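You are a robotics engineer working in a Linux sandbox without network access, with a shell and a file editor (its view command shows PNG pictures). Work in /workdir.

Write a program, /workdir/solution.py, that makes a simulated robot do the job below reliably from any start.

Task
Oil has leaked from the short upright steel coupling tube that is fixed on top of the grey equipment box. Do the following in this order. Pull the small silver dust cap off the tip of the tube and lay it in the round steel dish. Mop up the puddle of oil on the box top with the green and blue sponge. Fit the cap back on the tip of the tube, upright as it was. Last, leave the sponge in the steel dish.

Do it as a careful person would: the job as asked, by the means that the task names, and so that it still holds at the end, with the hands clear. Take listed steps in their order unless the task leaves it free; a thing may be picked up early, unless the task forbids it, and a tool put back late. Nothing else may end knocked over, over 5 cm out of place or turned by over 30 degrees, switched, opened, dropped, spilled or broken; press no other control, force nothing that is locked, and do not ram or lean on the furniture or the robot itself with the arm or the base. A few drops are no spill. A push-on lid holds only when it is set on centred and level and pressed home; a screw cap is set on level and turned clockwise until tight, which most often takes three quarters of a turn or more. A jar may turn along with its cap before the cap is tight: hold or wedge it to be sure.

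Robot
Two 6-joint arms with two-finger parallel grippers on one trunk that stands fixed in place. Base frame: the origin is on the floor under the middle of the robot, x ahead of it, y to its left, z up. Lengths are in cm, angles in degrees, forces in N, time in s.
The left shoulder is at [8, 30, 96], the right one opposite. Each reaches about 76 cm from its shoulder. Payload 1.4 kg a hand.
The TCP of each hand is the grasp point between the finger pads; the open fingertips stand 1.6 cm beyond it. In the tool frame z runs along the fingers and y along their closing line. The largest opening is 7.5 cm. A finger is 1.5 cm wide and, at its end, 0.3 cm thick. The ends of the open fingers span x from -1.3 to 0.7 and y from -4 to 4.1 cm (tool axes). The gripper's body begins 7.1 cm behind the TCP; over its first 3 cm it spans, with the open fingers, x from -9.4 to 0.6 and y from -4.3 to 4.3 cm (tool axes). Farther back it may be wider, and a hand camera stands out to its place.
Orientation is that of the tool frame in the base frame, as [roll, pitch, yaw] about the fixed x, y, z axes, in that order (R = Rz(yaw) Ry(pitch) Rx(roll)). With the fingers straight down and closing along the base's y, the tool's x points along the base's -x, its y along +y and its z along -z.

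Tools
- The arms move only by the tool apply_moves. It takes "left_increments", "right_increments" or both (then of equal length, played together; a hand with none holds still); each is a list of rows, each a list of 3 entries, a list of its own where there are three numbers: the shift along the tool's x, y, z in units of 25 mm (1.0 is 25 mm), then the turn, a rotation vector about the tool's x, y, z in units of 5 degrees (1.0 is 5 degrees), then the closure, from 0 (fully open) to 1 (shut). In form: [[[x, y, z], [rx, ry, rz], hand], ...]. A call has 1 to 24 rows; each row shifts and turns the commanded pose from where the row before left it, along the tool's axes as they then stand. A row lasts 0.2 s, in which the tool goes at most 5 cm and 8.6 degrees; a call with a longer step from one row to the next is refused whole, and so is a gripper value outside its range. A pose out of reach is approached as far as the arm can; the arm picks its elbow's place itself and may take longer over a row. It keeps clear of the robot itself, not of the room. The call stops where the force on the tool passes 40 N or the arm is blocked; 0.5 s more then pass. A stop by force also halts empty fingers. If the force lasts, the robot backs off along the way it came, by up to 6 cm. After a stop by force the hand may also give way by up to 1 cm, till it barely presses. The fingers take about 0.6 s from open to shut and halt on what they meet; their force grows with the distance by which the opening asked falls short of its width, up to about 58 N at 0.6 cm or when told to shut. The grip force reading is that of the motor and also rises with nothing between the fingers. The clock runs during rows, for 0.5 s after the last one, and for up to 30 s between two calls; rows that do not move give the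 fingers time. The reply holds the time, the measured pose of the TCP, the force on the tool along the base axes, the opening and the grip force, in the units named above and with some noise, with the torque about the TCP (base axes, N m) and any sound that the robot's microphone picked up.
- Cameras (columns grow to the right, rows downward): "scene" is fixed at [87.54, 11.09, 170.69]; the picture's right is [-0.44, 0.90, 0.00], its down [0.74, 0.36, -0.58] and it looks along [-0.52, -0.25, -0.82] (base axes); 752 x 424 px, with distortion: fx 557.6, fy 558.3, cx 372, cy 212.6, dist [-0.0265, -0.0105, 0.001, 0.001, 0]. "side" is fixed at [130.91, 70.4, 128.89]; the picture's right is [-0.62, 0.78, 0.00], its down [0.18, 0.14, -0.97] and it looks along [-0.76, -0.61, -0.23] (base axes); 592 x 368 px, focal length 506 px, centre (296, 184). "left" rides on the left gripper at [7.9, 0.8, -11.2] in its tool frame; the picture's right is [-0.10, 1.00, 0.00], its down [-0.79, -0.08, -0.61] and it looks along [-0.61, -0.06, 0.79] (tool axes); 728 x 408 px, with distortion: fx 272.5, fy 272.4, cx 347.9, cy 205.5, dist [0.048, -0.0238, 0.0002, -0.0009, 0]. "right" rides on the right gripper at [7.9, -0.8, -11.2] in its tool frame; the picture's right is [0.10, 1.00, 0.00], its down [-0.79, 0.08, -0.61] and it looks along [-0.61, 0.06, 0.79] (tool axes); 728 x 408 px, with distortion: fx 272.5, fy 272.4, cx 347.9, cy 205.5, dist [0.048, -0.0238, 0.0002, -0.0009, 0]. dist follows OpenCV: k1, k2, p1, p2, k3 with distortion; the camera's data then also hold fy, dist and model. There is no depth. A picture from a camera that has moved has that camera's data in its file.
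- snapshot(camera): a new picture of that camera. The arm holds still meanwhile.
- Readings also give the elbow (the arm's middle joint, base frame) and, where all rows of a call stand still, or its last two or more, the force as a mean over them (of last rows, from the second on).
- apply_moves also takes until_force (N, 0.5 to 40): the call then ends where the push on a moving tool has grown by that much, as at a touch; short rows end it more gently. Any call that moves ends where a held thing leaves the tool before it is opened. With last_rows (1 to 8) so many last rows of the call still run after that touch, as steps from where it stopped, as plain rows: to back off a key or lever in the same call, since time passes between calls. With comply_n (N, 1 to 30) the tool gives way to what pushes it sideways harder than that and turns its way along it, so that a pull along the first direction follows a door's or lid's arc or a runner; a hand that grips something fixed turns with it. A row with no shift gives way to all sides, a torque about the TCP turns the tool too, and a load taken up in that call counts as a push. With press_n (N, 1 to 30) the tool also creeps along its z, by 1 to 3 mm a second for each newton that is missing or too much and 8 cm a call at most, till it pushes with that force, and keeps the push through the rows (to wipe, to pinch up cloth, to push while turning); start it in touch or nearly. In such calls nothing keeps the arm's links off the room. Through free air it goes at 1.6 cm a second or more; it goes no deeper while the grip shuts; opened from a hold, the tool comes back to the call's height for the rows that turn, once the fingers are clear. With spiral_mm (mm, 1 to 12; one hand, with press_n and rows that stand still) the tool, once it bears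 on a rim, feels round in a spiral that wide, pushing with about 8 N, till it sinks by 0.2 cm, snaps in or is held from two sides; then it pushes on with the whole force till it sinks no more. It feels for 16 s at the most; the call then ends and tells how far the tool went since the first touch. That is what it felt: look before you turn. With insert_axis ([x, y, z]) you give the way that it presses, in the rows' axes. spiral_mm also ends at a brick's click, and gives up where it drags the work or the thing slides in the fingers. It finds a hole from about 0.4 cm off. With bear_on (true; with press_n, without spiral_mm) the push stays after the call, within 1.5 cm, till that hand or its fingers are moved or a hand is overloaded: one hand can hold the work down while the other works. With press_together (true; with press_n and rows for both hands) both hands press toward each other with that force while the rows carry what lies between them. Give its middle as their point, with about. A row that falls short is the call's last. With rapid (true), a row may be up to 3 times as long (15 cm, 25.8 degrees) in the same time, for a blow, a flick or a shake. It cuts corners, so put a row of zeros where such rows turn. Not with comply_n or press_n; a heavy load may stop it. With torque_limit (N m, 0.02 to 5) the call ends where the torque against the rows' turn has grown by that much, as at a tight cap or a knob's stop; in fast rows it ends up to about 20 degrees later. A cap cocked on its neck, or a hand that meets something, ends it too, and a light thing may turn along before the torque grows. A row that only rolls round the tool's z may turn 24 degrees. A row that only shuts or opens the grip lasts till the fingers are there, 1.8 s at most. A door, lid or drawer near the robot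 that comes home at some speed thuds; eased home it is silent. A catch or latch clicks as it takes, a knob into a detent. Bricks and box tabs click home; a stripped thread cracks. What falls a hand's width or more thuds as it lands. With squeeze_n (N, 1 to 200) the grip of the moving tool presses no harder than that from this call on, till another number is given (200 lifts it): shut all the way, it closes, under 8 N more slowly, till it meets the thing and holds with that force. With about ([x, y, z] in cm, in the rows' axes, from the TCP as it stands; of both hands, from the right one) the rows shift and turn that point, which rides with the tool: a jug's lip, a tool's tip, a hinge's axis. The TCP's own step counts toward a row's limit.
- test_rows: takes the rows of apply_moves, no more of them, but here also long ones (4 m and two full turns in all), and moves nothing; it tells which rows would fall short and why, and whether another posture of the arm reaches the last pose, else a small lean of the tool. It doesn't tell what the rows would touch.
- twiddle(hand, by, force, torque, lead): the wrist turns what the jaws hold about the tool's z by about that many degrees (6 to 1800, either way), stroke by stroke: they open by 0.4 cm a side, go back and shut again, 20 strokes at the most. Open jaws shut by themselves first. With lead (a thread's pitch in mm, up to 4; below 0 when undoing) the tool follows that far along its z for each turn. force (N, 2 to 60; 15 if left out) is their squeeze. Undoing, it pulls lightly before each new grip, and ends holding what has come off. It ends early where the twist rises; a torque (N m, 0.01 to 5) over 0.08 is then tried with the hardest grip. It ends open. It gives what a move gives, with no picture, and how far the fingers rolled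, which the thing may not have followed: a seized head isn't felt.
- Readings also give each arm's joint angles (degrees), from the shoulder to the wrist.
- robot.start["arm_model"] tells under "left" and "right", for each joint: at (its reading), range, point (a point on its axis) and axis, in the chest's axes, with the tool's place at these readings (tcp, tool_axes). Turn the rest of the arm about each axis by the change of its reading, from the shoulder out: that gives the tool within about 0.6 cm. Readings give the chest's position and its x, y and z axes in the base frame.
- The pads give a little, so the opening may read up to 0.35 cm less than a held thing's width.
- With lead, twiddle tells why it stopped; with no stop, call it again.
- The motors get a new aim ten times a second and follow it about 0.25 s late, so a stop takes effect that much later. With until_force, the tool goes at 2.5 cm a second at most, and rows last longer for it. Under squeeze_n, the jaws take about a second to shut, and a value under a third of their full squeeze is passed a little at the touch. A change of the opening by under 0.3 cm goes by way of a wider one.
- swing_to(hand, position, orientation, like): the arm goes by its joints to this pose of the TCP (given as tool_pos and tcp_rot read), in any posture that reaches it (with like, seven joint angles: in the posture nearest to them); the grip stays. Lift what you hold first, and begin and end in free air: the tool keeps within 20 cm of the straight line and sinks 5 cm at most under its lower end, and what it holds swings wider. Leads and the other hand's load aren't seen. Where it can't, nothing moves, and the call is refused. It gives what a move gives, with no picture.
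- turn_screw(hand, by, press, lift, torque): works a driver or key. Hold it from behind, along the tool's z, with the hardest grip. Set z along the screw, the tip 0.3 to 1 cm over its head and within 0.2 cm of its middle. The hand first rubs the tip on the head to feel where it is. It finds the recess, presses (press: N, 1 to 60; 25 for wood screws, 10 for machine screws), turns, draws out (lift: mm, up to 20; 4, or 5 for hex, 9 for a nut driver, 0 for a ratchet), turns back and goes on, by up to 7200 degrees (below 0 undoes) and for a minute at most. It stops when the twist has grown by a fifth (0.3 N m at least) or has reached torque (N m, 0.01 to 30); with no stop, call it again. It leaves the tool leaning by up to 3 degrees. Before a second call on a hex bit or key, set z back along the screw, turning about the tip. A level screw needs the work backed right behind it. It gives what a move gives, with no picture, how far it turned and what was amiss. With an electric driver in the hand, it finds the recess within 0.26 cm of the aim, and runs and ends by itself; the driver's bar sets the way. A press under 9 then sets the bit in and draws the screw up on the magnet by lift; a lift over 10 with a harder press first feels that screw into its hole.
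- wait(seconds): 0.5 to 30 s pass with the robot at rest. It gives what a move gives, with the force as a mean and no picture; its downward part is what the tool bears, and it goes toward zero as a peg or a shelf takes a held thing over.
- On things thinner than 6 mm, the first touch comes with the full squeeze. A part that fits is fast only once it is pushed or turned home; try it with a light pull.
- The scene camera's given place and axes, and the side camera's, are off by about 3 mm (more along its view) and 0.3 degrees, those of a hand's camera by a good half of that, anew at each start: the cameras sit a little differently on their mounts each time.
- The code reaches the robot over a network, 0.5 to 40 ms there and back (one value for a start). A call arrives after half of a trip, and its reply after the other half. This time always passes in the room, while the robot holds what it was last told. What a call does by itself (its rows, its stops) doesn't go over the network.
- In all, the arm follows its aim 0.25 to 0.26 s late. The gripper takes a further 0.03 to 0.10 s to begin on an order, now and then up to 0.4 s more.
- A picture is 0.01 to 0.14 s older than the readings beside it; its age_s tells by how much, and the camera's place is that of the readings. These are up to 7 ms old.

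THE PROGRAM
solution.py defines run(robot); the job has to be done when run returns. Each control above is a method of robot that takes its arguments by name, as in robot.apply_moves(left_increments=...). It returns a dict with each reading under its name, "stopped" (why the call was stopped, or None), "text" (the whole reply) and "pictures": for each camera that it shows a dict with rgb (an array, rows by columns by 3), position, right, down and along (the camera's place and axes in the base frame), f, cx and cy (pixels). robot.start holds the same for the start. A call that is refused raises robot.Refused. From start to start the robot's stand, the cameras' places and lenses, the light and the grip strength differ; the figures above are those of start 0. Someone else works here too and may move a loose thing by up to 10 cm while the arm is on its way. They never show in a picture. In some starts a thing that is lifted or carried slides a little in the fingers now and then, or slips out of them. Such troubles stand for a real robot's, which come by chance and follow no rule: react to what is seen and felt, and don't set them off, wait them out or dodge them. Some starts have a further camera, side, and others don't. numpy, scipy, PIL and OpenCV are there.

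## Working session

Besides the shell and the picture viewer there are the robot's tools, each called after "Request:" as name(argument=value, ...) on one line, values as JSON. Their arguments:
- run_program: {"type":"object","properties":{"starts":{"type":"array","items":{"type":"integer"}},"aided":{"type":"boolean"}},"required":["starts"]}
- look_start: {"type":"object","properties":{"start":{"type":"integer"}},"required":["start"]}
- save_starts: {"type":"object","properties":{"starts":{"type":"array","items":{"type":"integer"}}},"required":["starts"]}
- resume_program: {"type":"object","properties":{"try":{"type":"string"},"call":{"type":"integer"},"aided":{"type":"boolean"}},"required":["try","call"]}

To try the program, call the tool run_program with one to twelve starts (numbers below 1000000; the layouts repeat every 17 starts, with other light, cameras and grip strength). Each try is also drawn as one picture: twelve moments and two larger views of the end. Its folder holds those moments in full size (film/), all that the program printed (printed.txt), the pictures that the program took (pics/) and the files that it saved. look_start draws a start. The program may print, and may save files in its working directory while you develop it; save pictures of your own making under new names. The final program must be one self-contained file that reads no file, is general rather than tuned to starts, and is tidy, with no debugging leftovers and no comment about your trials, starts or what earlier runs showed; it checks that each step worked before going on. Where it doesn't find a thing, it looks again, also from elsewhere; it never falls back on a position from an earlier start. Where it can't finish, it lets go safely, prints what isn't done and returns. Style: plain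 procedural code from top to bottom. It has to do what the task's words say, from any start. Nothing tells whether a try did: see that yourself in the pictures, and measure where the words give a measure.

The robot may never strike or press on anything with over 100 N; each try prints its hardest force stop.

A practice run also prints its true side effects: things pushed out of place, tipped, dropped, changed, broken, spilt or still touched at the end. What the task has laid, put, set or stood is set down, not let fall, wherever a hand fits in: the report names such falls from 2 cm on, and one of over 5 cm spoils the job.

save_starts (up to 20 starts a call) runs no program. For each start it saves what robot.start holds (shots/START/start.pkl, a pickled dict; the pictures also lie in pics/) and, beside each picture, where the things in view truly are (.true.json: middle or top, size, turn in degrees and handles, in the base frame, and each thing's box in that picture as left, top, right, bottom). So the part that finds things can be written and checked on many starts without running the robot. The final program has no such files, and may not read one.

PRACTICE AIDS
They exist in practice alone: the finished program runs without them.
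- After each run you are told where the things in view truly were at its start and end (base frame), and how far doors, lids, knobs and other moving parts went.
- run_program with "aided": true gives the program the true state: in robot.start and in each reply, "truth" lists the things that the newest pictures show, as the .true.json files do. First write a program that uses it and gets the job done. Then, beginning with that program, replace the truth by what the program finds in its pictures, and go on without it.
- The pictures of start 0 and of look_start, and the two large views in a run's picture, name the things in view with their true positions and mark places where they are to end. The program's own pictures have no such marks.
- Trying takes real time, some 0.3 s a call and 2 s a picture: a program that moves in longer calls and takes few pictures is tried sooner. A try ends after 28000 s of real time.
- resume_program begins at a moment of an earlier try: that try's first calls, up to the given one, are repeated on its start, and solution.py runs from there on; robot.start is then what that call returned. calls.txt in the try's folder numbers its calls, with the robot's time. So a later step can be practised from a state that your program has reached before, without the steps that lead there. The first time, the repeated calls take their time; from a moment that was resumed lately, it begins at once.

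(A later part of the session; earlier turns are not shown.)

```bash
cd /workdir && sed -n 420,933p tmp/main.py
```

```text
def match(view, model, places, blur):
    """How well the model's edges show with its foot at each place: 1 at best, 0 by chance."""
    scores = []
    for chunk in np.array_split(places, len(places) // 3000 + 1):
        toward = (view.position - chunk) * [1, 1, 0]
        toward /= norm(toward, axis=1, keepdims=True)
        frames = np.stack([toward, np.cross(UP, toward), np.broadcast_to(UP, toward.shape)], axis=1)
        points = chunk[:, None] + model[:, :3] @ frames
        pixels = project(view, points)
        tx, ty = np.moveaxis(project(view, points + 0.05 * model[:, 3:] @ frames) - pixels, -1, 0)
        field = cv2.remap(edge_field(view, blur), pixels.astype(np.float32), None, cv2.INTER_LINEAR)
        agreement = (field[..., 0] * (ty * ty - tx * tx) - field[..., 1] * 2 * tx * ty) / (tx * tx + ty * ty + 1e-12)
        scores.append(agreement.mean(1))
    return np.concatenate(scores)


def refine(view, model, place, sideways, deep=0.0, level=False):
    """The best place and its score within that much across and along the line of sight; with level, at the same height."""
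    z, pixel = place[2], norm(place - view.position) / view.lens[0, 0]
    for step, blur in ((pixel, 1.0), (pixel / 3, 0.7), (pixel / 9, 0.7)):
        sight = (place - view.position) / norm(place - view.position)
        right = np.cross(sight, UP) / norm(sight[:2])
        steps = step * np.arange(-round(sideways / step), round(sideways / step) + 1)
        offsets = np.stack(np.meshgrid(steps, steps, np.linspace(-deep, deep, 9 if deep else 1)), -1).reshape(-1, 3)
        places = place + offsets @ np.array([right, np.cross(sight, right), sight])
        if level:
            places = view.position + (places - view.position) * (z - view.position[2]) / (places[:, 2:] - view.position[2])
        scores = match(view, model, places, blur)
        place, sideways, deep = places[scores.argmax()], 1.4 * step, deep / 3
    return place, scores.max()


def track(view, model, place, sideways):
    """Follow a thing to its place in this view. Its size tells its distance only roughly, and counts half."""
    near, _ = refine(view, model, place, sideways)
    sized, score = refine(view, model, near, 0.15, 0.8)
    return (near + sized) / 2, score


def search(view, model, centre, radius, deep=0.0):
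    """The best place and its score within a radius of the centre, at or about its height."""
    rows, columns = view.rgb.shape[:2]
    sight = rays(view, np.mgrid[0:columns:2, -40:rows:2].reshape(2, -1).T)
    sight = sight[sight[:, 2] < -0.25]
    places = view.position + sight * (centre[2] - view.position[2]) / sight[:, 2:]
    places = places[apart(places, centre) < radius]
    if not len(places):
        return centre, 0.0
    scores, found = match(view, model, places, 1.5), []
    for _ in range(4):
        place = places[scores.argmax()]
        scores[apart(places, place) < 0.6] = -1
        found.append(refine(view, model, place, norm(place - view.position) / 90, deep, level=not deep))
    return max(found, key=lambda item: item[1])


# ---------------------------------------------------------------- finding the sponge and the oil by their colours

def balanced(view):
    """The picture without its colour cast."""
    image = cv2.GaussianBlur(view.rgb.astype(np.float32), (0, 0), 0.6)
    greys = image[::4, ::4].reshape(-1, 3)
    greys = greys[(greys.min(1) > 50) & (greys.max(1) < 235)]
    return image / np.median(greys / greys.mean(1, keepdims=True), axis=0)


def green_layer():
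    """Corner points of the sponge's green layer, from the middle of its top."""
    a = np.radians([0, 30, 60, 90])
    corner = np.c_[3.87 + 0.7 * np.cos(a), 2.44 + 0.7 * np.sin(a)]
    return np.array([[sx * x, sy * y, z] for x, y in corner for sx in (-1, 1) for sy in (-1, 1) for z in (0, -0.52)])


def outline_misfit(pose, view, outline, layer):
    """Pixels by which each point of the outline lies outside the green layer in that pose."""
    local = (pose[:3] + layer @ turned(pose[3] * UP).T - view.position) @ view.axes.T
    flat = local[:, :2] / np.maximum(local[:, 2:], 0.1)
    hull = flat[cv2.convexHull(flat.astype(np.float32), returnPoints=False).ravel()]
    sides = np.roll(hull, -1, axis=0) - hull
    normals = sides[:, ::-1] * [1, -1] / (norm(sides, axis=1, keepdims=True) + 1e-9)
    return (outline @ normals.T - (normals * hull).sum(1)).max(1) * view.lens[0, 0] + 0.8


def see_sponge(view):
    """The middle of the sponge's top and the direction of its length, or None."""
    red, green, blue = np.moveaxis(balanced(view), 2, 0)
    mask = ((green - np.maximum(red, blue)) / (green + 10) > 0.15).astype(np.uint8)
    contours = cv2.findContours(cv2.morphologyEx(mask, cv2.MORPH_OPEN, np.ones((3, 3))),
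                                cv2.RETR_EXTERNAL, cv2.CHAIN_APPROX_NONE)[0]
    for contour in sorted(contours, key=cv2.contourArea, reverse=True)[:3]:
        pixels = contour[:, 0]
        inside = (pixels.min(1) > 1) & (pixels < np.array(mask.shape[::-1]) - 2).all(1)
        if cv2.contourArea(contour) < 250 or inside.mean() < 0.75:
            continue
        sight = rays(view, pixels[inside])
        if sight[:, 2].max() > -0.05:
            continue
        middle, (a, b), angle = cv2.minAreaRect((sight[:, :2] / -sight[:, 2:]).astype(np.float32))
        drop = np.sqrt(1.1 * SPONGE_LENGTH * SPONGE_WIDTH / (a * b))
        local = sight @ view.axes.T
        fits = [least_squares(outline_misfit, np.r_[view.position + drop * np.r_[middle, -1], np.radians(angle + extra)],
                              loss="cauchy", x_scale=[1, 1, 1, 0.1], max_nfev=40,
                              args=(view, local[:, :2] / local[:, 2:], green_layer())) for extra in (0, 90)]
        best = min(fits, key=lambda fit: fit.cost)
        if np.mean(abs(best.fun) < 1.5) > 0.7:
            top, yaw = best.x[:3], best.x[3]
            return top, bearing(top) + (yaw - bearing(top) + np.pi / 2) % np.pi - np.pi / 2
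    return None


def see_oil(views, centre, radius):
    """Points of the box top that look olive in two views. Reflections move from view to view."""
    steps = np.arange(-radius, radius, 0.1)
    points = centre + np.stack(np.meshgrid(steps, steps, [0.0]), -1)[:, :, 0]
    votes = np.zeros(points.shape[:2])
    for view in views:
        patch = cv2.remap(balanced(view), project(view, points).astype(np.float32), None, cv2.INTER_LINEAR)
        red, green, blue = np.moveaxis(cv2.GaussianBlur(patch, (0, 0), 1.2), 2, 0)
        votes += ((green - blue - 1.5 * abs(red - green + 2)) / (green + 10) > 0.06) & (green < 215)
    mask = ((votes >= 2) & (apart(points, centre) < radius)).astype(np.uint8)
    return points[cv2.morphologyEx(mask, cv2.MORPH_OPEN, np.ones((3, 3))) > 0]


# ---------------------------------------------------------------- finding things, with the arm's help

def look_around(point):
    """Views of the box top about a point, from one place after another."""
    for side in (0, -10, 10, -20, 20):
        yield look_at(at_height(point, world.top), 10, 17, side)


def survey():
    """Find the height of the box top, the sponge, the tube, the dish and the oil."""
    rise(world.clear)
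    seen = see_sponge(make_view(arm.robot.snapshot(camera="scene")["pictures"]["scene"]))
    middle = seen[0] if seen else arm.points[0] + 45 * heading(0.4)
    world.top = (middle[2] if seen else world.clear - 8) - SPONGE_HEIGHT
    views, tubes, dishes, seen = [], [], [], None
    for view in look_around(middle):
        views.append(view)
        seen = seen or see_sponge(view)
        if seen and len(views) > 1:
            foot = seen[0] - SPONGE_HEIGHT * UP
            for earlier in views[len(tubes):]:
                tubes.append(search(earlier, CAPPED_TUBE, foot, 40, deep=1.5))
                dishes.append(search(earlier, DISH, foot, 40, deep=1.5))
            tube, dish = (max(found, key=lambda item: item[1]) for found in (tubes, dishes))
            oil = see_oil(views, at_height(tube[0], foot[2]), 22)
            if tube[1] > 0.4 and dish[1] > 0.35 and len(oil) > 300:
                calibrate_camera(views)
                world.sponge, world.rest, world.tube, world.dish = seen[0], seen, tube[0], dish[0]
                world.puddle, world.oil, world.capped = np.median(oil, axis=0), None, True
                world.top, world.clear = foot[2], foot[2] + DISH_RIM + 3.8
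                return
    raise Failed("the sponge, the tube, the dish and the oil were not all found")


def find_tube():
    """Bring the hand over the tube and see whether the cap is on it."""
    for back, height, side in ((4, 12, 0), (2, 10, 3), (2, 10, -3), (7, 13, 0)):
        view = look_at(world.tube, back, height, side)
        place, score = search(view, COLLAR, world.tube, 2.5, deep=0.7)
        if score > 0.4:
            world.tube = place
            world.capped = refine(view, CAPPED_TUBE, place, 0.2)[1] > refine(view, BARE_TUBE, place, 0.2)[1] - 0.08
            return
    raise Failed("the tube was not found")


def find_dish(height):
    """Bring the hand over the dish, wherever it stands now."""
    for side in (0, -10, 10, None):
        for _ in range(2):
            view = look_at(at_height(world.dish, world.top), 4, height)
            place, score = search(view, DISH, at_height(world.dish, world.top), 14, deep=1.0)
            if score < 0.3:
                break
            moved, world.dish = apart(place, world.dish), place
            if moved < 2:
                return view
        if side is not None:
            centre = at_height(world.dish, world.top)
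            place, score = search(look_at(centre, 10, height + 6, side), DISH, centre, 14, deep=1.0)
            if score > 0.33:
                world.dish = place
    raise Failed("the dish was not found")


def find_sponge():
    seen = see_sponge(look_at(at_height(world.sponge, world.top), 6, 12))
    views = look_around(world.sponge)
    while not seen:
        view = next(views, None)
        if view is None:
            raise Failed("the sponge was not found")
        seen = see_sponge(view)
    world.sponge = seen[0]
    return seen


def find_oil():
    centre = at_height(world.puddle, world.top)
    return see_oil([look_at(centre, back, 11, side) for back, side in ((3, 6), (8, 0), (3, -6))], centre, 10)


def find_cap():
    """The foot of the loose cap."""
    for _ in range(3):
        view = find_dish(11)
        floor = world.dish + DISH_FLOOR * UP
        cap, score = search(view, CAP, floor, 5.5)
        go(grip_point(cap) + 7 * UP, facing(bearing(cap)))
        cap, score = search(look(), CAP, floor, 5.5)
        if score > 0.4:
            return cap
    raise Failed("the cap was not found")


# ---------------------------------------------------------------- the cap

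def grip_point(foot):
    """Where the TCP stands to hold a cap: the fingertips end a little above its foot."""
    return foot - 0.6 * heading(bearing(foot)) + 2.05 * UP


def grip_cap_on_tube():
    set_fingers(CAP_OPENING)
    for _ in range(3):
        for above in (2.5, 0):
            go(grip_point(world.tube + CAP_SEAT * UP) + above * UP, facing(bearing(world.tube)), 2 * SLOW, within=0.15)
            world.tube, score = refine(look(), CAPPED_TUBE, world.tube, 0.6, 0.5)
            if score < 0.3:
                break
        else:
            settle(grip_point(world.tube + CAP_SEAT * UP), 0.12)
            if grasp(world.tube + CAP_SEAT * UP, CAP_WIDTH, 0.3, FIRM):
                world.tube = refine(look(), COLLAR, world.tube, 0.5)[0]
                world.top, arm.held = world.tube[2], in_hand(world.tube + CAP_SEAT * UP)
                return
            set_fingers(CAP_OPENING)
        find_tube()
    raise Failed("the cap was not gripped on the tube")


def pull_cap_off():
    grip_cap_on_tube()
    seat, turn = arm.tcp, hand_turn()
    for pull in (3, 6, 9, 12, 16, 20, 25):
        move(seat + 0.5 * UP, turn, SLOW, push=-pull)
        if arm.tcp[2] > seat[2] + 1.5:
            world.capped = False
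            go(at_height(seat, world.clear), turn, 2 * SLOW)
            arm.held = in_hand(track(look(), HELD_CAP, held_point(), 0.7)[0])
            return
    relax()
    raise Failed("the cap does not come off")


def pick_cap_up():
    set_fingers(CAP_OPENING)
    for _ in range(5):
        cap = find_cap()
        for above, radius, needed in ((3, 0.8, 0.3), (0, 0.5, 0.25)):
            go(grip_point(cap) + above * UP, facing(bearing(cap)), 2 * SLOW, within=0.2)
            cap, score = search(look(), CAP, cap, radius)
            if score < needed:
                break
        else:
            settle(grip_point(cap), 0.15)
            if grasp(cap, CAP_WIDTH, 0.3, FIRM):
                rise(world.clear, 2 * SLOW)
                return
            set_fingers(CAP_OPENING)
    raise Failed("the cap was not gripped")


def set_down_in_dish(height, opening):
    """Set the held thing in the middle of the dish. Its noted point lies that high above its foot."""
    for _ in range(4):
        dish = world.dish
        carry(at_height(dish, world.top + DISH_RIM + 1.5 + height), bearing(dish))
        place, score = search(look(), DISH, at_height(dish, world.top), 14, deep=1.0)
        if score < 0.28:
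            find_dish(world.clear + 2 - world.top)
            continue
        world.dish = place
        if apart(place, dish) < 1.5:
            set_down(place + (DISH_FLOOR + height) * UP, bearing(place), opening)
            return
    raise Failed("the dish was not reached")


def set_cap_on_tube():
    """Lower the held cap over the tube's tip. Tells whether it went on.

    A cap that lands short is pushed ahead into place as the wrist gives way, so the aim lies short.
    """
    yaw = bearing(world.tube)
    carry(at_height(world.tube, world.top + TUBE_TIP + 1.7), yaw)
    for attempt, short in enumerate((0.25, 0.3, 0.5, 0.1, 0.7)):
        follow = refine if attempt else track
        for count in range(5):
            view = look()
            world.tube = follow(view, BARE_TUBE, world.tube, 0.7)[0]
            arm.held = in_hand(follow(view, HELD_CAP, held_point(), 0.6)[0])
            miss = world.tube + (TUBE_TIP + 0.5) * UP - short * heading(yaw) - held_point()
            if count and abs(miss @ across(yaw)) < 0.07 and abs(miss @ heading(yaw)) < 0.12 and abs(miss[2]) < 0.3:
                break
            settle(arm.tcp + miss, 0.08)
        nudge((world.tube[2] + CAP_SEAT - 0.2 - held_point()[2]) * UP, SLOW / 2)
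        view = look()
        tube, cap = refine(view, COLLAR, world.tube, 0.7)[0], refine(view, HELD_CAP, held_point(), 0.6)[0]
        if cap[2] < tube[2] + CAP_SEAT + 0.65:
            world.capped = True
            return True
        # The cap rests on the tip, which tells its true distance from the camera.
        arm.held = in_hand(view.position + (cap - view.position) * (tube[2] + TUBE_TIP - view.position[2])
                           / (cap[2] - view.position[2]))
        nudge(2 * UP)
    rise(world.clear)
    return False


def press_cap_home():
    """Press the held cap down till it snaps, let it go and see that it is on."""
    seat, turn = arm.tcp, hand_turn()
    for push in (3, 6, 9, 12, 15, 18):
        if arm.heard != "snap":
            move(seat - 0.1 * UP, turn, SLOW, push=push)
    move(seat, turn, SLOW)
    relax()
    set_fingers(CAP_OPENING)
    rise(world.clear, 2 * SLOW)
    find_tube()
    return world.capped and arm.heard == "snap"


def lay_cap_in_dish():
    for _ in range(3):
        find_tube()
        if world.capped:
            pull_cap_off()
        else:
            pick_cap_up()
        set_down_in_dish(0, CAP_OPENING)
        if search(look(), CAP, world.dish + DISH_FLOOR * UP, 5.5)[1] > 0.3:
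            return
    raise Failed("the cap does not stay in the dish")


def fit_cap_back():
    for _ in range(6):
        if world.capped:
            grip_cap_on_tube()
        else:
            pick_cap_up()
            if arm.tilt > TILT + 7 or not set_cap_on_tube():
                set_down_in_dish(0, CAP_OPENING)
                continue
        if press_cap_home():
            return
    if not world.capped:
        raise Failed("the cap does not go on the tube")
    print("Not sure: the cap is on the tube, but it was not heard to snap home.")


# ---------------------------------------------------------------- the sponge

def pick_sponge_up():
    """Grip the sponge across its width."""
    for _ in range(5):
        set_fingers(FULL_OPENING)
        top, yaw = find_sponge()
        for above in (4.0, 2.3):
            go(top - 0.4 * heading(yaw) + above * UP, facing(yaw), within=0.2)
            seen = see_sponge(look())
            if not seen or apart(seen[0], top) > 1.5:
                break
            top, yaw = seen
        else:
            goal = top - 0.4 * heading(yaw) - 0.6 * UP
            settle(goal + 2.9 * UP, 0.15)
            nudge(goal - arm.tcp)
            if norm(arm.tcp - goal) < 0.7 and grasp(top, SPONGE_WIDTH - 1, 1.3, GENTLE):
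                return
            set_fingers(FULL_OPENING)
        rise(world.clear)
    raise Failed("the sponge was not gripped")


def clear_of_things(middle, yaw):
    """The nearest place for the sponge's middle that keeps it off the tube and the dish."""
    frame = np.array([heading(yaw), across(yaw)])
    half = np.array([SPONGE_LENGTH, SPONGE_WIDTH + 1]) / 2
    for thing, radius in ((world.tube, TUBE_RADIUS), (world.dish, DISH_RADIUS)):
        offset = frame @ (thing - middle)
        while norm(offset - np.clip(offset, -half, half)) < radius + 1.2:
            middle = middle - 0.1 * (offset / norm(offset)) @ frame
            offset = frame @ (thing - middle)
    return middle


def skim_sponge(top, yaw):
    """Carry the sponge to just above a place on the box top: low if the way is free, or else over the things."""
    way = np.linspace(at_height(held_point(), top[2]), top, 12)[1:-1]
    free = all(apart(clear_of_things(point, yaw), point) < 0.6 for point in way)
    height = top[2] + (1.5 if free else TUBE_TIP + 1.5)
    rise(arm.tcp[2] + height - held_point()[2], 2 * SLOW)
    carry(at_height(top, height), yaw)
    if not free:
        carry(top + 1.5 * UP, yaw, 2 * SLOW)


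def wipe(oil):
    """Rub the held sponge over these points, lane by lane."""
    centre = at_height(oil.mean(0), world.top + SPONGE_HEIGHT)
    yaw = bearing(centre)
    turn = facing(yaw, arm.tilt)
    along, side = (oil - centre) @ heading(yaw), (oil - centre) @ across(yaw)
    path = []
    for number, lane in enumerate(np.linspace(side.max(), side.min(), int(np.ptp(side) / 2.2) + 2)):
        for end in (along.min() - 1, along.max() + 1)[::(-1) ** number]:
            path.append(clear_of_things(centre + end * heading(yaw) + 0.85 * lane * across(yaw), yaw))
    skim_sponge(path[0], yaw)
    move(path[0] - turn @ arm.held, turn, SLOW)
    for point in path:
        if not move(point - turn @ arm.held, turn, 2 * SLOW, push=3):
            break
    relax()


def rest_sponge():
    """Put the held sponge back where it lay at first."""
    top, yaw = world.rest
    world.sponge = clear_of_things(at_height(top, world.top + SPONGE_HEIGHT), yaw)
    skim_sponge(world.sponge, yaw)
    set_down(world.sponge, yaw, FULL_OPENING)


def mop_oil_up():
    if world.oil is None:
        world.oil = find_oil()
    if len(world.oil) < 10:
        raise Failed("the oil was not found")
    for _ in range(4):
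        pick_sponge_up()
        wipe(world.oil)
        rest_sponge()
        world.oil = find_oil()
        if len(world.oil) < 10:
            return
    print("Not done: some oil is left.")


def leave_sponge_in_dish():
    for _ in range(3):
        pick_sponge_up()
        rise(arm.tcp[2] + world.top + DISH_RIM + 1.5 + SPONGE_HEIGHT - held_point()[2])
        set_down_in_dish(SPONGE_HEIGHT, FULL_OPENING)
        world.sponge = world.dish
        top, _ = find_sponge()
        if apart(top, world.dish) < 2.5 and abs(top[2] - world.dish[2] - DISH_FLOOR - SPONGE_HEIGHT) < 1:
            return
    raise Failed("the sponge does not stay in the dish")


# ---------------------------------------------------------------- the job

def persist(step):
    """Do a step, and begin it anew when something slips out of the fingers."""
    for _ in range(5):
        try:
            return step()
        except Slipped:
            print("Something slipped out of the fingers.")
            relax()
            rise(world.clear + 2)
            find_tube()
    raise Failed("things keep slipping")


def let_go():
    """Set down what the hand holds, on the spot if no better place can be reached, and lift the hand clear."""
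    try:
        if arm.holding and not (world.capped and apart(arm.tcp, world.tube) < 2):
            if arm.holding > CAP_WIDTH + 1:
                rest_sponge()
            else:
                rise(world.clear)
                set_down_in_dish(0, CAP_OPENING)
    except (Failed, Slipped, arm.robot.Refused):
        pass
    try:
        relax()
        set_fingers(FULL_OPENING)
        rise(world.clear + 4)
    except (Failed, Slipped, arm.robot.Refused):
        print("The hand could not be lifted clear.")


def run(robot):
    steps = [("find the things", survey), ("lay the cap in the dish", lay_cap_in_dish), ("mop up the oil", mop_oil_up),
             ("fit the cap back on", fit_cap_back), ("leave the sponge in the dish", leave_sponge_in_dish)]
    start_arm(robot)
    world.clear = arm.tcp[2] + 10
    try:
        park_left_arm(robot)
        while steps:
            persist(steps[0][1])
            steps.pop(0)
    except (Failed, Slipped, robot.Refused) as trouble:
        let_go()
        print(f"Stopped, as {trouble}. Not done: {', '.join(name for name, _ in steps)}.")
```

```bash
cd /workdir && cat tmp/dev.py tmp/off.py tmp/tries.py tmp/mont.py; ls runs | tail -40
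```

```text
# ======== practice-only logging
import pickle, sys, traceback, time
np.set_printoptions(precision=2, suppress=True, linewidth=220)
_LOG, _CALLS, _TR = [], [], []
_N = [0]
def _fmt(x):
    if isinstance(x, np.ndarray): return str(x) if x.size <= 6 else f"<{x.shape}>"
    if isinstance(x, (float, np.floating)): return f"{x:.2f}"
    if isinstance(x, (tuple, list)): return "(" + ", ".join(map(_fmt, x[:4])) + ")"
    if isinstance(x, SimpleNamespace): return "view"
    return str(x)
def _truth(r):
    return " ".join(f"{o['name'].split()[-1]}{o['centre']}/{o.get('tilt')}" for o in r.get("truth") or [] if o["name"] in ("coupling dust cap", "sponge"))
class _Robot:
    def __init__(s, r): s.r, s.start, s.Refused, s.last = r, r.start, r.Refused, r.start
    def apply_moves(s, **k):
        r = s.r.apply_moves(**k); s.last = r; _N[0] += 1
        extra = [l[:160] for l in r["text"].split("\n") if not l.startswith(("t:", "left", "right_", "chest", "right joints"))]
        _CALLS.append(dict(n=_N[0], command=arm.command, r={a: b for a, b in r.items() if a != "pictures"}))
        _TR.append(f"      #{_N[0]} t{r['t']} {r['right_tool_pos']} {r['right_tcp_rot']} gap {r['right_finger_gap']}/{r['right_finger_force']} {extra or ''} {_truth(r)}")
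        return r
    def wait(s, **k):
        _N[0] += 1; r = s.r.wait(**k); s.last = r; return r
    def snapshot(s, camera):
        r = s.r.snapshot(camera=camera); _N[0] += 1
        f = sys._getframe(1); tag = []
        while f:
            if f.f_code.co_name not in ("look", "look_at", "_w", "<listcomp>", "look_around", "_run", "run", "persist") and f.f_code.co_filename == sys._getframe().f_code.co_filename: tag.append(f.f_code.co_name)
            f = f.f_back
        _LOG.append(dict(tag="<".join(tag), cam=camera, pic=r["pictures"][camera], truth=r.get("truth"), r={a: b for a, b in s.last.items() if a != "pictures"}, shift=arm.camera_shift, world=dict(vars(world), held=getattr(arm, "held", None)), n=_N[0]))
        _TR.append(f"    shot {len(_LOG) - 1} {camera} {_LOG[-1]['tag']}")
        return r
_MODELS = {id(v): k for k, v in list(globals().items()) if isinstance(v, np.ndarray) and v.ndim == 2}
_D = [0]
def _wrap(name, quiet=False, head=False):
    fn = globals()[name]
    def _w(*a, **k):
        if head: _TR.append(f"== {name}")
        _D[0] += quiet
        try: out = fn(*a, **k)
        finally: _D[0] -= quiet
        if name == "move": _TR.append(f"    move {a[0]} {k or ''} err {arm.tcp - a[0]}")
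        elif name == "nudge": _TR.append(f"    nudge {a[0]}")
        elif name == "calibrate_camera": _TR.append(f"    camera_shift {arm.camera_shift}")
        elif not head and not _D[0]: _TR.append(f"    {name} {[_MODELS[id(x)] for x in a if id(x) in _MODELS]} -> {_fmt(out)}")
        return out
    globals()[name] = _w
for _n in ("refine", "see_sponge", "see_oil", "move", "nudge", "calibrate_camera", "grasp", "see_cap", "see_lying_cap"):
    if _n in globals(): _wrap(_n)
for _n in ("search", "track"): _wrap(_n, True)
for _n in ("survey", "pull_cap_off", "lay_cap_in_dish", "mop_oil_up", "pick_cap_up", "fit_cap_back", "set_cap_on_tube", "leave_sponge_in_dish", "pick_sponge_up", "wipe", "rest_sponge", "find_dish", "find_oil", "find_cap", "find_tube", "press_cap_home", "stand_cap_up", "let_go", "set_down_in_dish", "grip_cap_on_tube"):
    if _n in globals(): _wrap(_n, head=True)
_run = run
def run(robot):
    t0 = time.process_time()
    try: _run(_Robot(robot))
    except Exception: print(traceback.format_exc()[-900:])
    pickle.dump(_LOG, open("log.pkl", "wb")); pickle.dump(_CALLS, open("calls.pkl", "wb"))
    open("trace.txt", "w").write("\n".join(_TR) + "\n")
    print("calls", _N[0], "t", _CALLS[-1]["r"]["t"], "cpu", round(time.process_time() - t0), "sounds", [(c["n"], l[7:40]) for c in _CALLS for l in c["r"]["text"].split("\n") if l.startswith("heard")], "stops", [(c["n"], c["r"]["stopped"][:50]) for c in _CALLS if c["r"]["stopped"]])
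import sys,pickle,time,os
sys.path.insert(0,'/workdir/tmp')
import main as m
from main import *
np.set_printoptions(precision=2,suppress=True,linewidth=220)
class Fake:
    def __init__(s): s.start=pickle.load(open('/workdir/shots/0/start.pkl','rb'))
    def snapshot(s,camera): return {'pictures':{camera:s.pic}}
R=Fake(); start_arm(R)
def load(run): return pickle.load(open(f'/workdir/runs/{run}/log.pkl','rb'))
def view(e,shift=None):
    if e['cam']!='right': return make_view(e['pic'])
    take_readings(e['r']); R.pic=e['pic']
    if shift is not None: arm.camera_shift=np.array(shift,float)
    elif 'shift' in e: arm.camera_shift=e['shift']
    return look()
def tr(e,n): return np.array([o for o in e['truth'] if n in o['name'] and 'centre' in o][0]['centre'])
def pts(v,model,p):
    t=(v.position-p)*[1,1,0];t/=norm(t); return project(v,p+model[:,:3]@np.array([t,np.cross(UP,t),UP]))
def draw(v,items,z=4,half=(45,55),tag='',mid=None):
    U=[pts(v,a,p) for a,p in items]; c=(np.vstack(U).mean(0) if mid is None else np.array(mid)).round().astype(int)
    im=cv2.copyMakeBorder(v.rgb,300,300,300,300,0)[c[1]+300-half[1]:c[1]+300+half[1],c[0]+300-half[0]:c[0]+300+half[0]]
    im=cv2.resize(im,None,fx=z,fy=z,interpolation=cv2.INTER_CUBIC)
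    for u,col in zip(U,[(255,0,0),(0,255,0),(255,255,0)]):
        for q in (u-c+half+.5)*z-.5: cv2.circle(im,tuple(q.round().astype(int)),1,col,-1)
    cv2.putText(im,tag,(3,15),0,.5,(255,0,255),1); return im
def sheet(ims,nc,fn='/workdir/tmp/m.png'):
    ims=list(ims)
    while len(ims)%nc: ims.append(ims[0]*0)
    cv2.imwrite(fn,np.vstack([np.hstack(ims[k:k+nc]) for k in range(0,len(ims),nc)])[:,:,::-1])
import sys,re,pickle,numpy as np
np.set_printoptions(precision=1,suppress=True)
for run in sys.argv[1:]:
    t=open(run+'/trace.txt').read()
    home=np.array(eval(re.search(r'cap(\[.*?\])',t).group(1))) if 'cap[' in t else None
    out=[]
    for sec in re.split(r'^== ',t,flags=re.M):
        if not sec.startswith('set_cap_on_tube'): continue
        lines=sec.split('\n')+['','']; calls=[]
        for i,l in enumerate(lines):
            m=re.match(r' +#(\d+) t[\d.]+ (\[.*?\]) (\[.*?\])(?:.*cap(\[.*?\])/(\d+))?',l)
            if m: calls.append((np.array(eval(m[2])),np.array(eval(m[4]))-home if m[4] else None,m[5]))
            if l.startswith('    nudge') and 'COLLAR' in lines[i+2]:
                a,b=calls[-2:]; out.append(f'{a[1]}>{b[1]}/{b[2]}' if a[1] is not None else f'dz{(b[0]-a[0])[2]:.1f}')
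    push=re.search(r"snap.*\n.*'push': (\d+)",t); pop=re.search(r"pop.*\n.*'push': (-\d+)",t)
    cnt=lambda n:t.count('== '+n+'\n')
    lo={}
    for m,sc in re.findall(r"(?:search|refine|track) \['(\w+)'\] -> \(\[.*?\], ([\d.-]+)\)",t): lo.setdefault(m,[]).append(float(sc))
    C=pickle.load(open(run+'/calls.pkl','rb')); prev={}; mv=[]
    for c in C:
        r=c['r']
        for o in r.get('truth') or []:
            if o['name'] in('coupling dust cap','sponge','steel parts dish'):
                x=np.array(o['centre']); held=r['right_finger_force']>2 and r['right_finger_gap']>1 and np.linalg.norm(x-r['right_tool_pos'])<3.5
                if o['name'] in prev and not held and np.linalg.norm(x-prev[o['name']])>.6: mv.append(f"#{c['n']}{o['name'][-4:]}{prev[o['name']]}>{x}/{o.get('tilt')}")
                prev[o['name']]=x
    print(run[5:],' ; '.join(out),'snap@',push and push[1],'pop@',pop and pop[1],'findcap',cnt('find_cap'),'wipes',cnt('wipe'),'oil',[a or 0 for a in re.findall(r'see_oil \[\] -> (?:<\((\d+)|\[)',t)][1:],
      'min',' '.join(f'{k[:4]}{min(v):.2f}' for k,v in lo.items() if k in('CAP','DISH','COLLAR','HELD_CAP')),*mv)
import pickle,cv2,numpy as np,sys
L=pickle.load(open(sys.argv[1]+'/log.pkl','rb'))
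ids=[int(a) for a in sys.argv[2].split(',')] if ',' in sys.argv[2] else range(*map(int,sys.argv[2].split(':')))
crop=list(map(int,sys.argv[3].split(','))) if len(sys.argv)>3 else None
ims=[]
for i in ids:
    im=L[i]['pic']['rgb']
    if crop: im=cv2.resize(im[crop[1]:crop[3],crop[0]:crop[2]],None,fx=crop[4],fy=crop[4],interpolation=cv2.INTER_CUBIC)
    else: im=cv2.resize(im,(728,408))
    im=im.copy(); cv2.putText(im,f"{i} {L[i]['tag']}",(5,20),0,.6,(255,0,0),2); ims.append(im)
nc=max(1,1600//ims[0].shape[1])
while len(ims)%nc: ims.append(ims[0]*0)
cv2.imwrite('/workdir/tmp/m.png',np.vstack([np.hstack(ims[k:k+nc]) for k in range(0,len(ims),nc)])[:,:,::-1])
006_start16
006_start5
006_start6
007_start0
008_start0
009_start0
010_start1
010_start2
010_start3
010_start4
010_start5
010_start6
011_start10
011_start11
011_start12
011_start13
011_start14
011_start15
011_start16
011_start7
011_start8
011_start9
012_start11
012_start16
012_start17
012_start18
012_start19
012_start9
013_start20
013_start21
013_start22
013_start23
013_start24
013_start25
013_start26
013_start27
013_start28
013_start29
013_start30
013_start31
```

```bash
cd /workdir && python tmp/tries.py runs/012* runs/013* | cut -c1-330; sed -n '/== grip_cap_on_tube/,/== find_dish/p' runs/013_start21/trace.txt | head -50 | cut -c1-330
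```

```text
012_start11 [-0.2  0.   1.5]>[0.1 0.1 1.2]/1 ; [-0.4  0.   1.8]>[0.  0.  0.1]/1 snap@ 12 pop@ -6 findcap 1 wipes 1 oil ['4050', 0] min DISH0.42 COLL0.51 HELD0.32 CAP0.42
012_start16 [-0.2 -0.1  1.8]>[ 0.  -0.1  1.2]/1 ; [-0.3 -0.2  1.7]>[-0.1 -0.1  1.2]/2 ; [-0.4 -0.1  1.6]>[0.  0.  0.1]/1 snap@ 9 pop@ -3 findcap 1 wipes 1 oil ['3859', 0] min DISH0.42 COLL0.52 HELD0.32 CAP0.44
012_start17 [-0.4  0.   1.7]>[-0.1  0.   0.4]/0 snap@ 15 pop@ -6 findcap 1 wipes 1 oil ['3831', 0] min DISH0.36 COLL0.55 HELD0.49 CAP0.33
012_start18 [-0.2  0.   1.6]>[0.  0.  0.1]/1 snap@ 12 pop@ -6 findcap 1 wipes 1 oil ['3873', 0] min DISH0.37 COLL0.53 HELD0.38 CAP0.36
012_start19 [-0.3  0.   1.7]>[0.  0.  0.1]/1 snap@ 9 pop@ -6 findcap 1 wipes 1 oil ['3938', 0] min DISH0.35 COLL0.55 HELD0.42 CAP0.41
012_start9 [-0.3  0.   1.7]>[0.  0.  0.1]/1 snap@ 9 pop@ -6 findcap 1 wipes 1 oil ['3728', 0] min DISH0.39 COLL0.55 HELD0.46 CAP0.37
013_start20 [-0.2  0.1  1.5]>[0.1 0.1 1.2]/0 ; [-0.3  0.   1.7]>[0.  0.  0.1]/1 snap@ 12 pop@ -9 findcap 1 wipes 1 oil ['3817', 0] min DISH0.33 COLL0.60 HELD0.31 CAP0.32
013_start21  snap@ None pop@ None findcap 1 wipes 0 oil [] min DISH0.46 COLL0.54 CAP0.20 #23 cap[ 55.  -26.5  90.9]>[ 59.  -26.5  87.4]/180
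013_start22 [-0.1  0.   1.7]>[0.  0.  0.1]/0 snap@ 12 pop@ -3 findcap 1 wipes 1 oil ['4008', 0] min DISH0.40 COLL0.52 HELD0.38 CAP0.41
013_start23 [-0.2  0.   1.7]>[ 0.1 -0.1  1.2]/1 ; [-0.3  0.   1.6]>[-0.1  0.   0.2]/1 snap@ 12 pop@ -6 findcap 1 wipes 1 oil ['4012', 0] min DISH0.36 COLL0.48 HELD0.33 CAP0.38
013_start24 [-0.2  0.   1.7]>[0.  0.  0.1]/2 snap@ 12 pop@ -3 findcap 2 wipes 1 oil ['3754', 0] min DISH0.36 COLL0.56 HELD0.55 CAP0.23 #87 cap[43.4  5.2 88.8]>[40.9  3.7 88.8]/0
013_start25 [1.  0.4 1.3]>[1.8 0.5 1.2]/1 ; [-0.5  0.2  1.7]>[0.3 0.3 1.2]/5 ; [-0.5  0.   1.7]>[0.  0.  0.3]/6 snap@ 12 pop@ -3 findcap 1 wipes 1 oil ['3948', 0] min DISH0.36 COLL0.51 HELD0.28 CAP0.42
013_start26 [-0.1  0.   1.6]>[0.  0.  0.1]/1 snap@ 9 pop@ -9 findcap 1 wipes 1 oil ['3801', 0] min DISH0.38 COLL0.54 HELD0.43 CAP0.35
013_start27 [-0.1  0.   1.6]>[0.  0.  0.1]/1 snap@ 9 pop@ -6 findcap 1 wipes 1 oil ['3913', 0] min DISH0.34 COLL0.57 HELD0.43 CAP0.36
013_start28 [0.1 0.1 1.6]>[0.6 0.1 1.2]/1 ; [-0.4 -0.1  1.7]>[0.  0.  0.1]/1 snap@ 9 pop@ -6 findcap 1 wipes 1 oil ['3994', 0] min DISH0.41 COLL0.49 HELD0.31 CAP0.52
013_start29 [-0.3 -0.2  1.5]>[-0.1 -0.1  1.2]/1 ; [-0.3 -0.1  1.7]>[ 0.  -0.1  1.2]/2 ; [-0.4 -0.1  1.7]>[-0.1  0.   0.2]/1 snap@ 12 pop@ -9 findcap 1 wipes 1 oil ['4024', 0] min DISH0.40 COLL0.57 HELD0.36 CAP0.47
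013_start30 [-0.2 -0.1  1.5]>[0.  0.  0.1]/1 snap@ 12 pop@ -3 findcap 1 wipes 1 oil ['4006', 0] min DISH0.40 COLL0.53 HELD0.36 CAP0.51
013_start31 [-0.2  0.   1.5]>[0.  0.  0.1]/1 snap@ 12 pop@ -3 findcap 2 wipes 1 oil ['3858', 0] min DISH0.35 COLL0.55 HELD0.42 CAP0.27 #86 cap[43.5 10.  88.8]>[46.4  9.2 88.8]/0
== grip_cap_on_tube
      #11 t18.5 [50.36, -27.47, 98.53] [177.6, 28.5, -178.0] gap 4.51/0.0  cap[55.0, -26.5, 90.9]/0 sponge[42.4, -10.0, 88.2]/None
      #12 t21.5 [53.81, -26.96, 94.8] [177.6, 28.1, -177.5] gap 4.51/0.1  cap[55.0, -26.5, 90.9]/0 sponge[42.4, -10.0, 88.2]/None
    move [ 54.05 -26.93  94.95]  err [-0.24 -0.03 -0.15]
      #13 t22.4 [54.19, -27.0, 95.01] [177.6, 29.0, -177.6] gap 4.51/0.1  cap[55.0, -26.5, 90.9]/0 sponge[42.4, -10.0, 88.2]/None
    nudge [0.19 0.02 0.12]
      #14 t23.3 [53.92, -26.97, 94.78] [177.6, 28.3, -177.4] gap 4.51/0.1  cap[55.0, -26.5, 90.9]/0 sponge[42.4, -10.0, 88.2]/None
    nudge [-0.11  0.05 -0.05]
      #15 t24.2 [54.17, -26.9, 95.07] [177.7, 29.0, -177.3] gap 4.51/0.1  cap[55.0, -26.5, 90.9]/0 sponge[42.4, -10.0, 88.2]/None
    nudge [0.11 0.03 0.14]
    shot 4 right grip_cap_on_tube<pull_cap_off<lay_cap_in_dish
    refine ['CAPPED_TUBE'] -> ([ 55.09 -26.48  86.55], 0.53)
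      #17 t26.5 [54.45, -26.49, 91.92] [177.6, 28.6, -176.9] gap 4.51/0.0  cap[55.0, -26.5, 90.9]/0 sponge[42.4, -10.0, 88.2]/None
    move [ 54.49 -26.52  92.  ]  err [-0.04  0.03 -0.08]
    shot 5 right grip_cap_on_tube<pull_cap_off<lay_cap_in_dish
    refine ['CAPPED_TUBE'] -> ([ 55.16 -26.53  86.42], 0.47)
      #19 t27.6 [54.51, -26.66, 91.78] [177.6, 28.9, -177.2] gap 4.51/0.0  cap[55.0, -26.5, 90.9]/0 sponge[42.4, -10.0, 88.2]/None
    nudge [ 0.09 -0.07 -0.04]
      #20 t30.0 [54.51, -26.68, 91.77] [177.6, 28.9, -177.1] gap 2.18/32.7  cap[55.0, -26.5, 90.9]/0 sponge[42.4, -10.0, 88.2]/None
    grasp [] -> True
    shot 6 right grip_cap_on_tube<pull_cap_off<lay_cap_in_dish
    refine ['COLLAR'] -> ([ 55.19 -26.63  86.44], 0.54)
      #22 t31.4 [54.53, -26.64, 91.86] [177.5, 28.8, -177.2] gap 2.18/32.3  cap[55.0, -26.5, 90.9]/0 sponge[42.4, -10.0, 88.2]/None
    move [ 54.51 -26.68  92.27] {'push': -3} err [ 0.02  0.04 -0.41]
      #23 t33.6 [56.14, -26.57, 95.04] [177.4, 34.3, -177.3] gap 0.0/42.4 ['heard: pop', 'stopped in row 5 (right hand): the held thing left the tool; the commanded pose is now the measured one'] cap[59.0, -26.5, 87.4]/180 sponge[42.4, -10.0, 88.2]/None
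      #24 t34.7 [56.14, -26.57, 95.05] [177.4, 34.3, -177.3] gap 0.0/41.8  cap[59.0, -26.5, 87.4]/180 sponge[42.4, -10.0, 88.2]/None
      #25 t36.0 [55.98, -26.56, 96.28] [177.5, 33.9, -177.3] gap 0.0/42.8  cap[59.0, -26.5, 87.4]/180 sponge[42.4, -10.0, 88.2]/None
    move [ 56.14 -26.57  96.58]  err [-0.16  0.01 -0.3 ]
== find_tube
      #26 t37.8 [51.27, -26.84, 98.47] [177.6, 29.1, -177.2] gap 0.0/42.2  cap[59.0, -26.5, 87.4]/180 sponge[42.4, -10.0, 88.2]/None
    move [ 51.2  -26.9   98.44]  err [0.07 0.06 0.03]
    shot 7 right find_tube
    search ['COLLAR'] -> ([ 55.07 -26.69  86.57], 0.60)
    refine ['CAPPED_TUBE'] -> ([ 55.04 -26.67  86.54], 0.42)
    refine ['BARE_TUBE'] -> ([ 55.07 -26.69  86.56], 0.62)
== lay_cap_in_dish
== find_tube
      #28 t39.0 [51.11, -26.97, 98.55] [177.6, 28.9, -177.3] gap 0.0/42.2  cap[59.0, -26.5, 87.4]/180 sponge[42.4, -10.0, 88.2]/None
    move [ 51.08 -26.96  98.57]  err [ 0.03 -0.01 -0.02]
    shot 8 right find_tube<lay_cap_in_dish
    search ['COLLAR'] -> ([ 55.05 -26.83  86.62], 0.61)
    refine ['CAPPED_TUBE'] -> ([ 55.04 -26.81  86.61], 0.41)
    refine ['BARE_TUBE'] -> ([ 55.05 -26.83  86.62], 0.63)
== pick_cap_up
      #30 t40.5 [51.04, -26.98, 98.65] [177.6, 29.0, -177.3] gap 4.45/0.1  cap[59.0, -26.5, 87.4]/180 sponge[42.4, -10.0, 88.2]/None
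== find_cap
== find_dish
```

```bash
cd /workdir && for r in runs/012* runs/013*; do echo $r; grep -B3 -A4 "heard.*pop" $r/trace.txt | grep '#' | sed 's/sponge.*//' | cut -c1-200; done 2>&1 | head -100
```

```text
runs/012_start11
      #21 t32.7 [54.5, -21.29, 92.43] [179.5, 31.6, -170.0] gap 2.18/37.7  cap[55.0, -21.5, 90.9]/0 
      #22 t34.3 [56.14, -21.03, 95.66] [179.5, 37.2, -170.0] gap 2.18/37.1 ['heard: pop'] cap[56.7, -21.2, 94.2]/6 
      #23 t36.0 [54.44, -21.29, 95.15] [179.5, 31.3, -170.0] gap 2.18/37.5  cap[54.9, -21.5, 93.8]/0 
runs/012_start16
      #19 t32.1 [54.85, -21.54, 92.55] [-177.7, 29.2, -169.2] gap 2.18/34.8 ['heard: pop'] cap[55.1, -21.5, 91.5]/0 
      #20 t33.6 [54.85, -21.54, 92.99] [-177.6, 29.4, -169.1] gap 2.18/35.4  cap[55.1, -21.5, 91.9]/1 
      #21 t35.3 [56.83, -21.15, 95.15] [-177.6, 35.6, -169.0] gap 2.18/35.2  cap[57.2, -21.1, 94.2]/7 
runs/012_start17
      #21 t32.9 [59.65, -26.48, 92.6] [-176.6, 32.4, -174.5] gap 2.15/34.5  cap[60.0, -26.5, 90.9]/0 
      #22 t34.4 [61.05, -26.41, 96.11] [-176.4, 38.0, -174.4] gap 2.15/34.0 ['heard: pop'] cap[61.5, -26.4, 94.4]/6 
      #23 t36.2 [59.61, -26.43, 95.13] [-176.7, 32.5, -174.5] gap 2.15/34.5  cap[59.9, -26.5, 93.6]/0 
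runs/012_start18
      #20 t29.5 [54.59, -26.49, 92.24] [-177.9, 29.6, -174.9] gap 2.15/35.2  cap[55.0, -26.5, 90.9]/0 
      #21 t31.0 [55.78, -26.44, 95.08] [-177.9, 34.3, -174.9] gap 2.15/34.7 ['heard: pop'] cap[56.3, -26.4, 93.9]/5 
      #22 t32.5 [54.4, -26.48, 94.55] [-177.9, 29.1, -174.8] gap 2.15/34.9  cap[54.8, -26.5, 93.3]/0 
runs/012_start19
      #20 t32.5 [54.51, -21.55, 92.65] [177.2, 31.6, -171.5] gap 2.16/36.7  cap[55.0, -21.5, 90.9]/0 
      #21 t34.0 [55.88, -21.33, 95.49] [177.1, 36.5, -171.6] gap 2.16/36.4 ['heard: pop'] cap[56.4, -21.2, 93.8]/5 
      #22 t35.5 [54.47, -21.59, 95.17] [177.3, 31.4, -171.4] gap 2.16/35.9  cap[55.0, -21.5, 93.6]/0 
runs/012_start9
      #20 t33.0 [59.74, -26.52, 91.58] [-177.1, 25.8, -175.0] gap 2.18/32.2  cap[60.0, -26.5, 90.9]/0 
      #21 t34.5 [60.64, -26.41, 94.11] [-176.9, 29.6, -174.9] gap 2.18/32.0 ['heard: pop'] cap[60.9, -26.4, 93.6]/4 
      #22 t36.0 [59.48, -26.49, 93.99] [-177.1, 25.4, -175.0] gap 2.18/31.6  cap[59.7, -26.5, 93.3]/0 
runs/013_start20
      #22 t33.3 [59.65, -26.69, 92.88] [175.2, 31.9, -179.1] gap 2.16/36.7  cap[60.0, -26.5, 90.9]/0 
      #23 t35.0 [62.1, -26.51, 97.94] [174.6, 41.0, -179.1] gap 2.16/36.3 ['heard: pop'] cap[62.7, -26.2, 96.1]/9 
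      #24 t37.6 [59.71, -26.67, 95.09] [175.4, 32.1, -178.9] gap 2.16/36.0  cap[60.1, -26.4, 93.4]/1 
runs/013_start21
      #22 t31.4 [54.53, -26.64, 91.86] [177.5, 28.8, -177.2] gap 2.18/32.3  cap[55.0, -26.5, 90.9]/0 
      #23 t33.6 [56.14, -26.57, 95.04] [177.4, 34.3, -177.3] gap 0.0/42.4 ['heard: pop', 'stopped in row 5 (right hand): the held thing left the tool; the commanded pose is now the measured one'] cap[
      #24 t34.7 [56.14, -26.57, 95.05] [177.4, 34.3, -177.3] gap 0.0/41.8  cap[59.0, -26.5, 87.4]/180 
      #25 t36.0 [55.98, -26.56, 96.28] [177.5, 33.9, -177.3] gap 0.0/42.8  cap[59.0, -26.5, 87.4]/180 
runs/013_start22
      #23 t34.7 [54.58, -21.53, 92.45] [-179.1, 28.5, -169.7] gap 2.17/37.8 ['heard: pop'] cap[55.0, -21.5, 91.9]/1 
      #24 t36.2 [55.86, -21.38, 93.74] [-179.1, 31.4, -169.7] gap 2.17/37.6  cap[56.3, -21.3, 93.3]/4 
      #25 t38.0 [54.4, -21.58, 94.43] [-179.1, 27.2, -169.7] gap 2.17/37.9  cap[54.9, -21.5, 93.9]/0 
runs/013_start23
      #20 t30.8 [59.41, -26.37, 91.81] [-178.5, 28.9, -175.5] gap 2.17/37.7  cap[60.0, -26.5, 90.9]/0 
      #21 t32.3 [60.42, -26.28, 94.81] [-178.4, 33.8, -175.5] gap 2.17/37.2 ['heard: pop'] cap[61.0, -26.4, 94.0]/5 
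      #22 t33.9 [59.19, -26.32, 94.65] [-178.6, 28.8, -175.5] gap 2.17/37.9  cap[59.8, -26.4, 93.9]/0 
runs/013_start24
      #21 t31.3 [54.72, -26.64, 93.05] [-179.7, 30.6, -175.9] gap 2.16/33.9 ['heard: pop'] cap[55.1, -26.5, 91.8]/0 
      #22 t32.8 [55.65, -26.53, 93.83] [-179.6, 33.6, -175.8] gap 2.16/34.1  cap[56.0, -26.4, 92.6]/3 
      #23 t34.6 [54.64, -26.6, 95.02] [-179.7, 30.6, -175.8] gap 2.16/34.0  cap[55.0, -26.5, 93.8]/0 
runs/013_start25
      #20 t31.8 [54.72, -21.62, 92.44] [179.9, 29.1, -170.2] gap 2.19/34.8 ['heard: pop'] cap[55.0, -21.5, 91.6]/1 
      #21 t33.4 [55.84, -21.46, 93.7] [179.8, 31.8, -170.2] gap 2.19/35.2  cap[56.2, -21.3, 93.0]/3 
      #22 t34.9 [54.53, -21.71, 94.47] [179.9, 28.0, -170.2] gap 2.19/36.0  cap[54.9, -21.5, 93.7]/0 
runs/013_start26
      #21 t33.2 [59.83, -26.59, 91.59] [-176.8, 26.4, -175.1] gap 2.15/31.8  cap[60.0, -26.5, 90.9]/0 
      #22 t34.9 [61.56, -26.6, 95.66] [-176.5, 33.1, -175.1] gap 2.15/31.6 ['heard: pop'] cap[61.8, -26.5, 95.3]/7 
      #23 t36.8 [59.71, -26.6, 94.25] [-176.9, 26.3, -175.1] gap 2.15/31.9  cap[59.8, -26.5, 93.6]/0 
runs/013_start27
      #21 t30.4 [54.55, -26.31, 92.68] [-179.8, 32.1, -175.6] gap 2.19/37.8  cap[55.0, -26.5, 90.9]/0 
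      #22 t31.9 [54.66, -26.33, 93.79] [-179.8, 33.0, -175.7] gap 2.19/37.8 ['heard: pop'] cap[55.1, -26.5, 92.0]/1 
      #23 t33.7 [57.02, -26.15, 96.08] [-179.9, 39.2, -175.7] gap 2.19/37.5  cap[57.6, -26.3, 94.3]/7 
      #24 t35.6 [54.52, -26.29, 95.3] [-179.8, 31.8, -175.5] gap 2.19/37.7  cap[54.9, -26.5, 93.7]/0 
runs/013_start28
      #22 t33.2 [54.46, -21.34, 92.29] [179.0, 31.6, -170.3] gap 2.2/38.5  cap[55.0, -21.5, 90.9]/0 
      #23 t34.8 [56.0, -20.94, 95.29] [179.2, 36.9, -170.2] gap 2.2/39.3 ['heard: pop'] cap[56.6, -21.2, 94.0]/5 
      #24 t36.3 [54.27, -21.33, 95.19] [179.2, 31.0, -170.2] gap 2.2/39.2  cap[54.8, -21.6, 94.0]/0 
runs/013_start29
      #28 t39.9 [55.0, -21.27, 92.87] [179.6, 33.5, -170.1] gap 2.17/34.5  cap[55.0, -21.5, 90.9]/0 
      #29 t41.6 [57.6, -20.84, 98.17] [179.7, 43.3, -170.0] gap 2.17/34.3 ['heard: pop'] cap[57.9, -21.0, 96.1]/10 
      #30 t44.0 [54.92, -21.31, 95.62] [179.6, 33.4, -170.0] gap 2.17/34.3  cap[55.0, -21.5, 93.9]/0 
runs/013_start30
      #23 t34.4 [54.63, -21.56, 93.19] [-179.4, 31.7, -169.9] gap 2.18/37.1 ['heard: pop'] cap[55.1, -21.5, 91.9]/0 
      #24 t36.0 [54.66, -21.55, 93.18] [-179.4, 31.8, -169.8] gap 2.18/37.4  cap[55.1, -21.5, 91.9]/0 
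      #25 t37.7 [56.6, -21.2, 95.38] [-179.2, 37.7, -169.8] gap 2.18/37.7  cap[57.2, -21.2, 94.2]/6 
runs/013_start31
      #19 t30.8 [54.63, -21.39, 94.03] [179.7, 35.2, -170.0] gap 2.19/36.0 ['heard: pop'] cap[55.1, -21.5, 91.6]/0 
      #20 t32.3 [54.66, -21.36, 94.15] [179.8, 35.3, -169.9] gap 2.19/35.7  cap[55.1, -21.5, 91.7]/0 
      #21 t34.0 [56.8, -20.98, 96.34] [179.6, 41.3, -169.9] gap 2.19/35.6  cap[57.4, -21.0, 93.8]/7 
```

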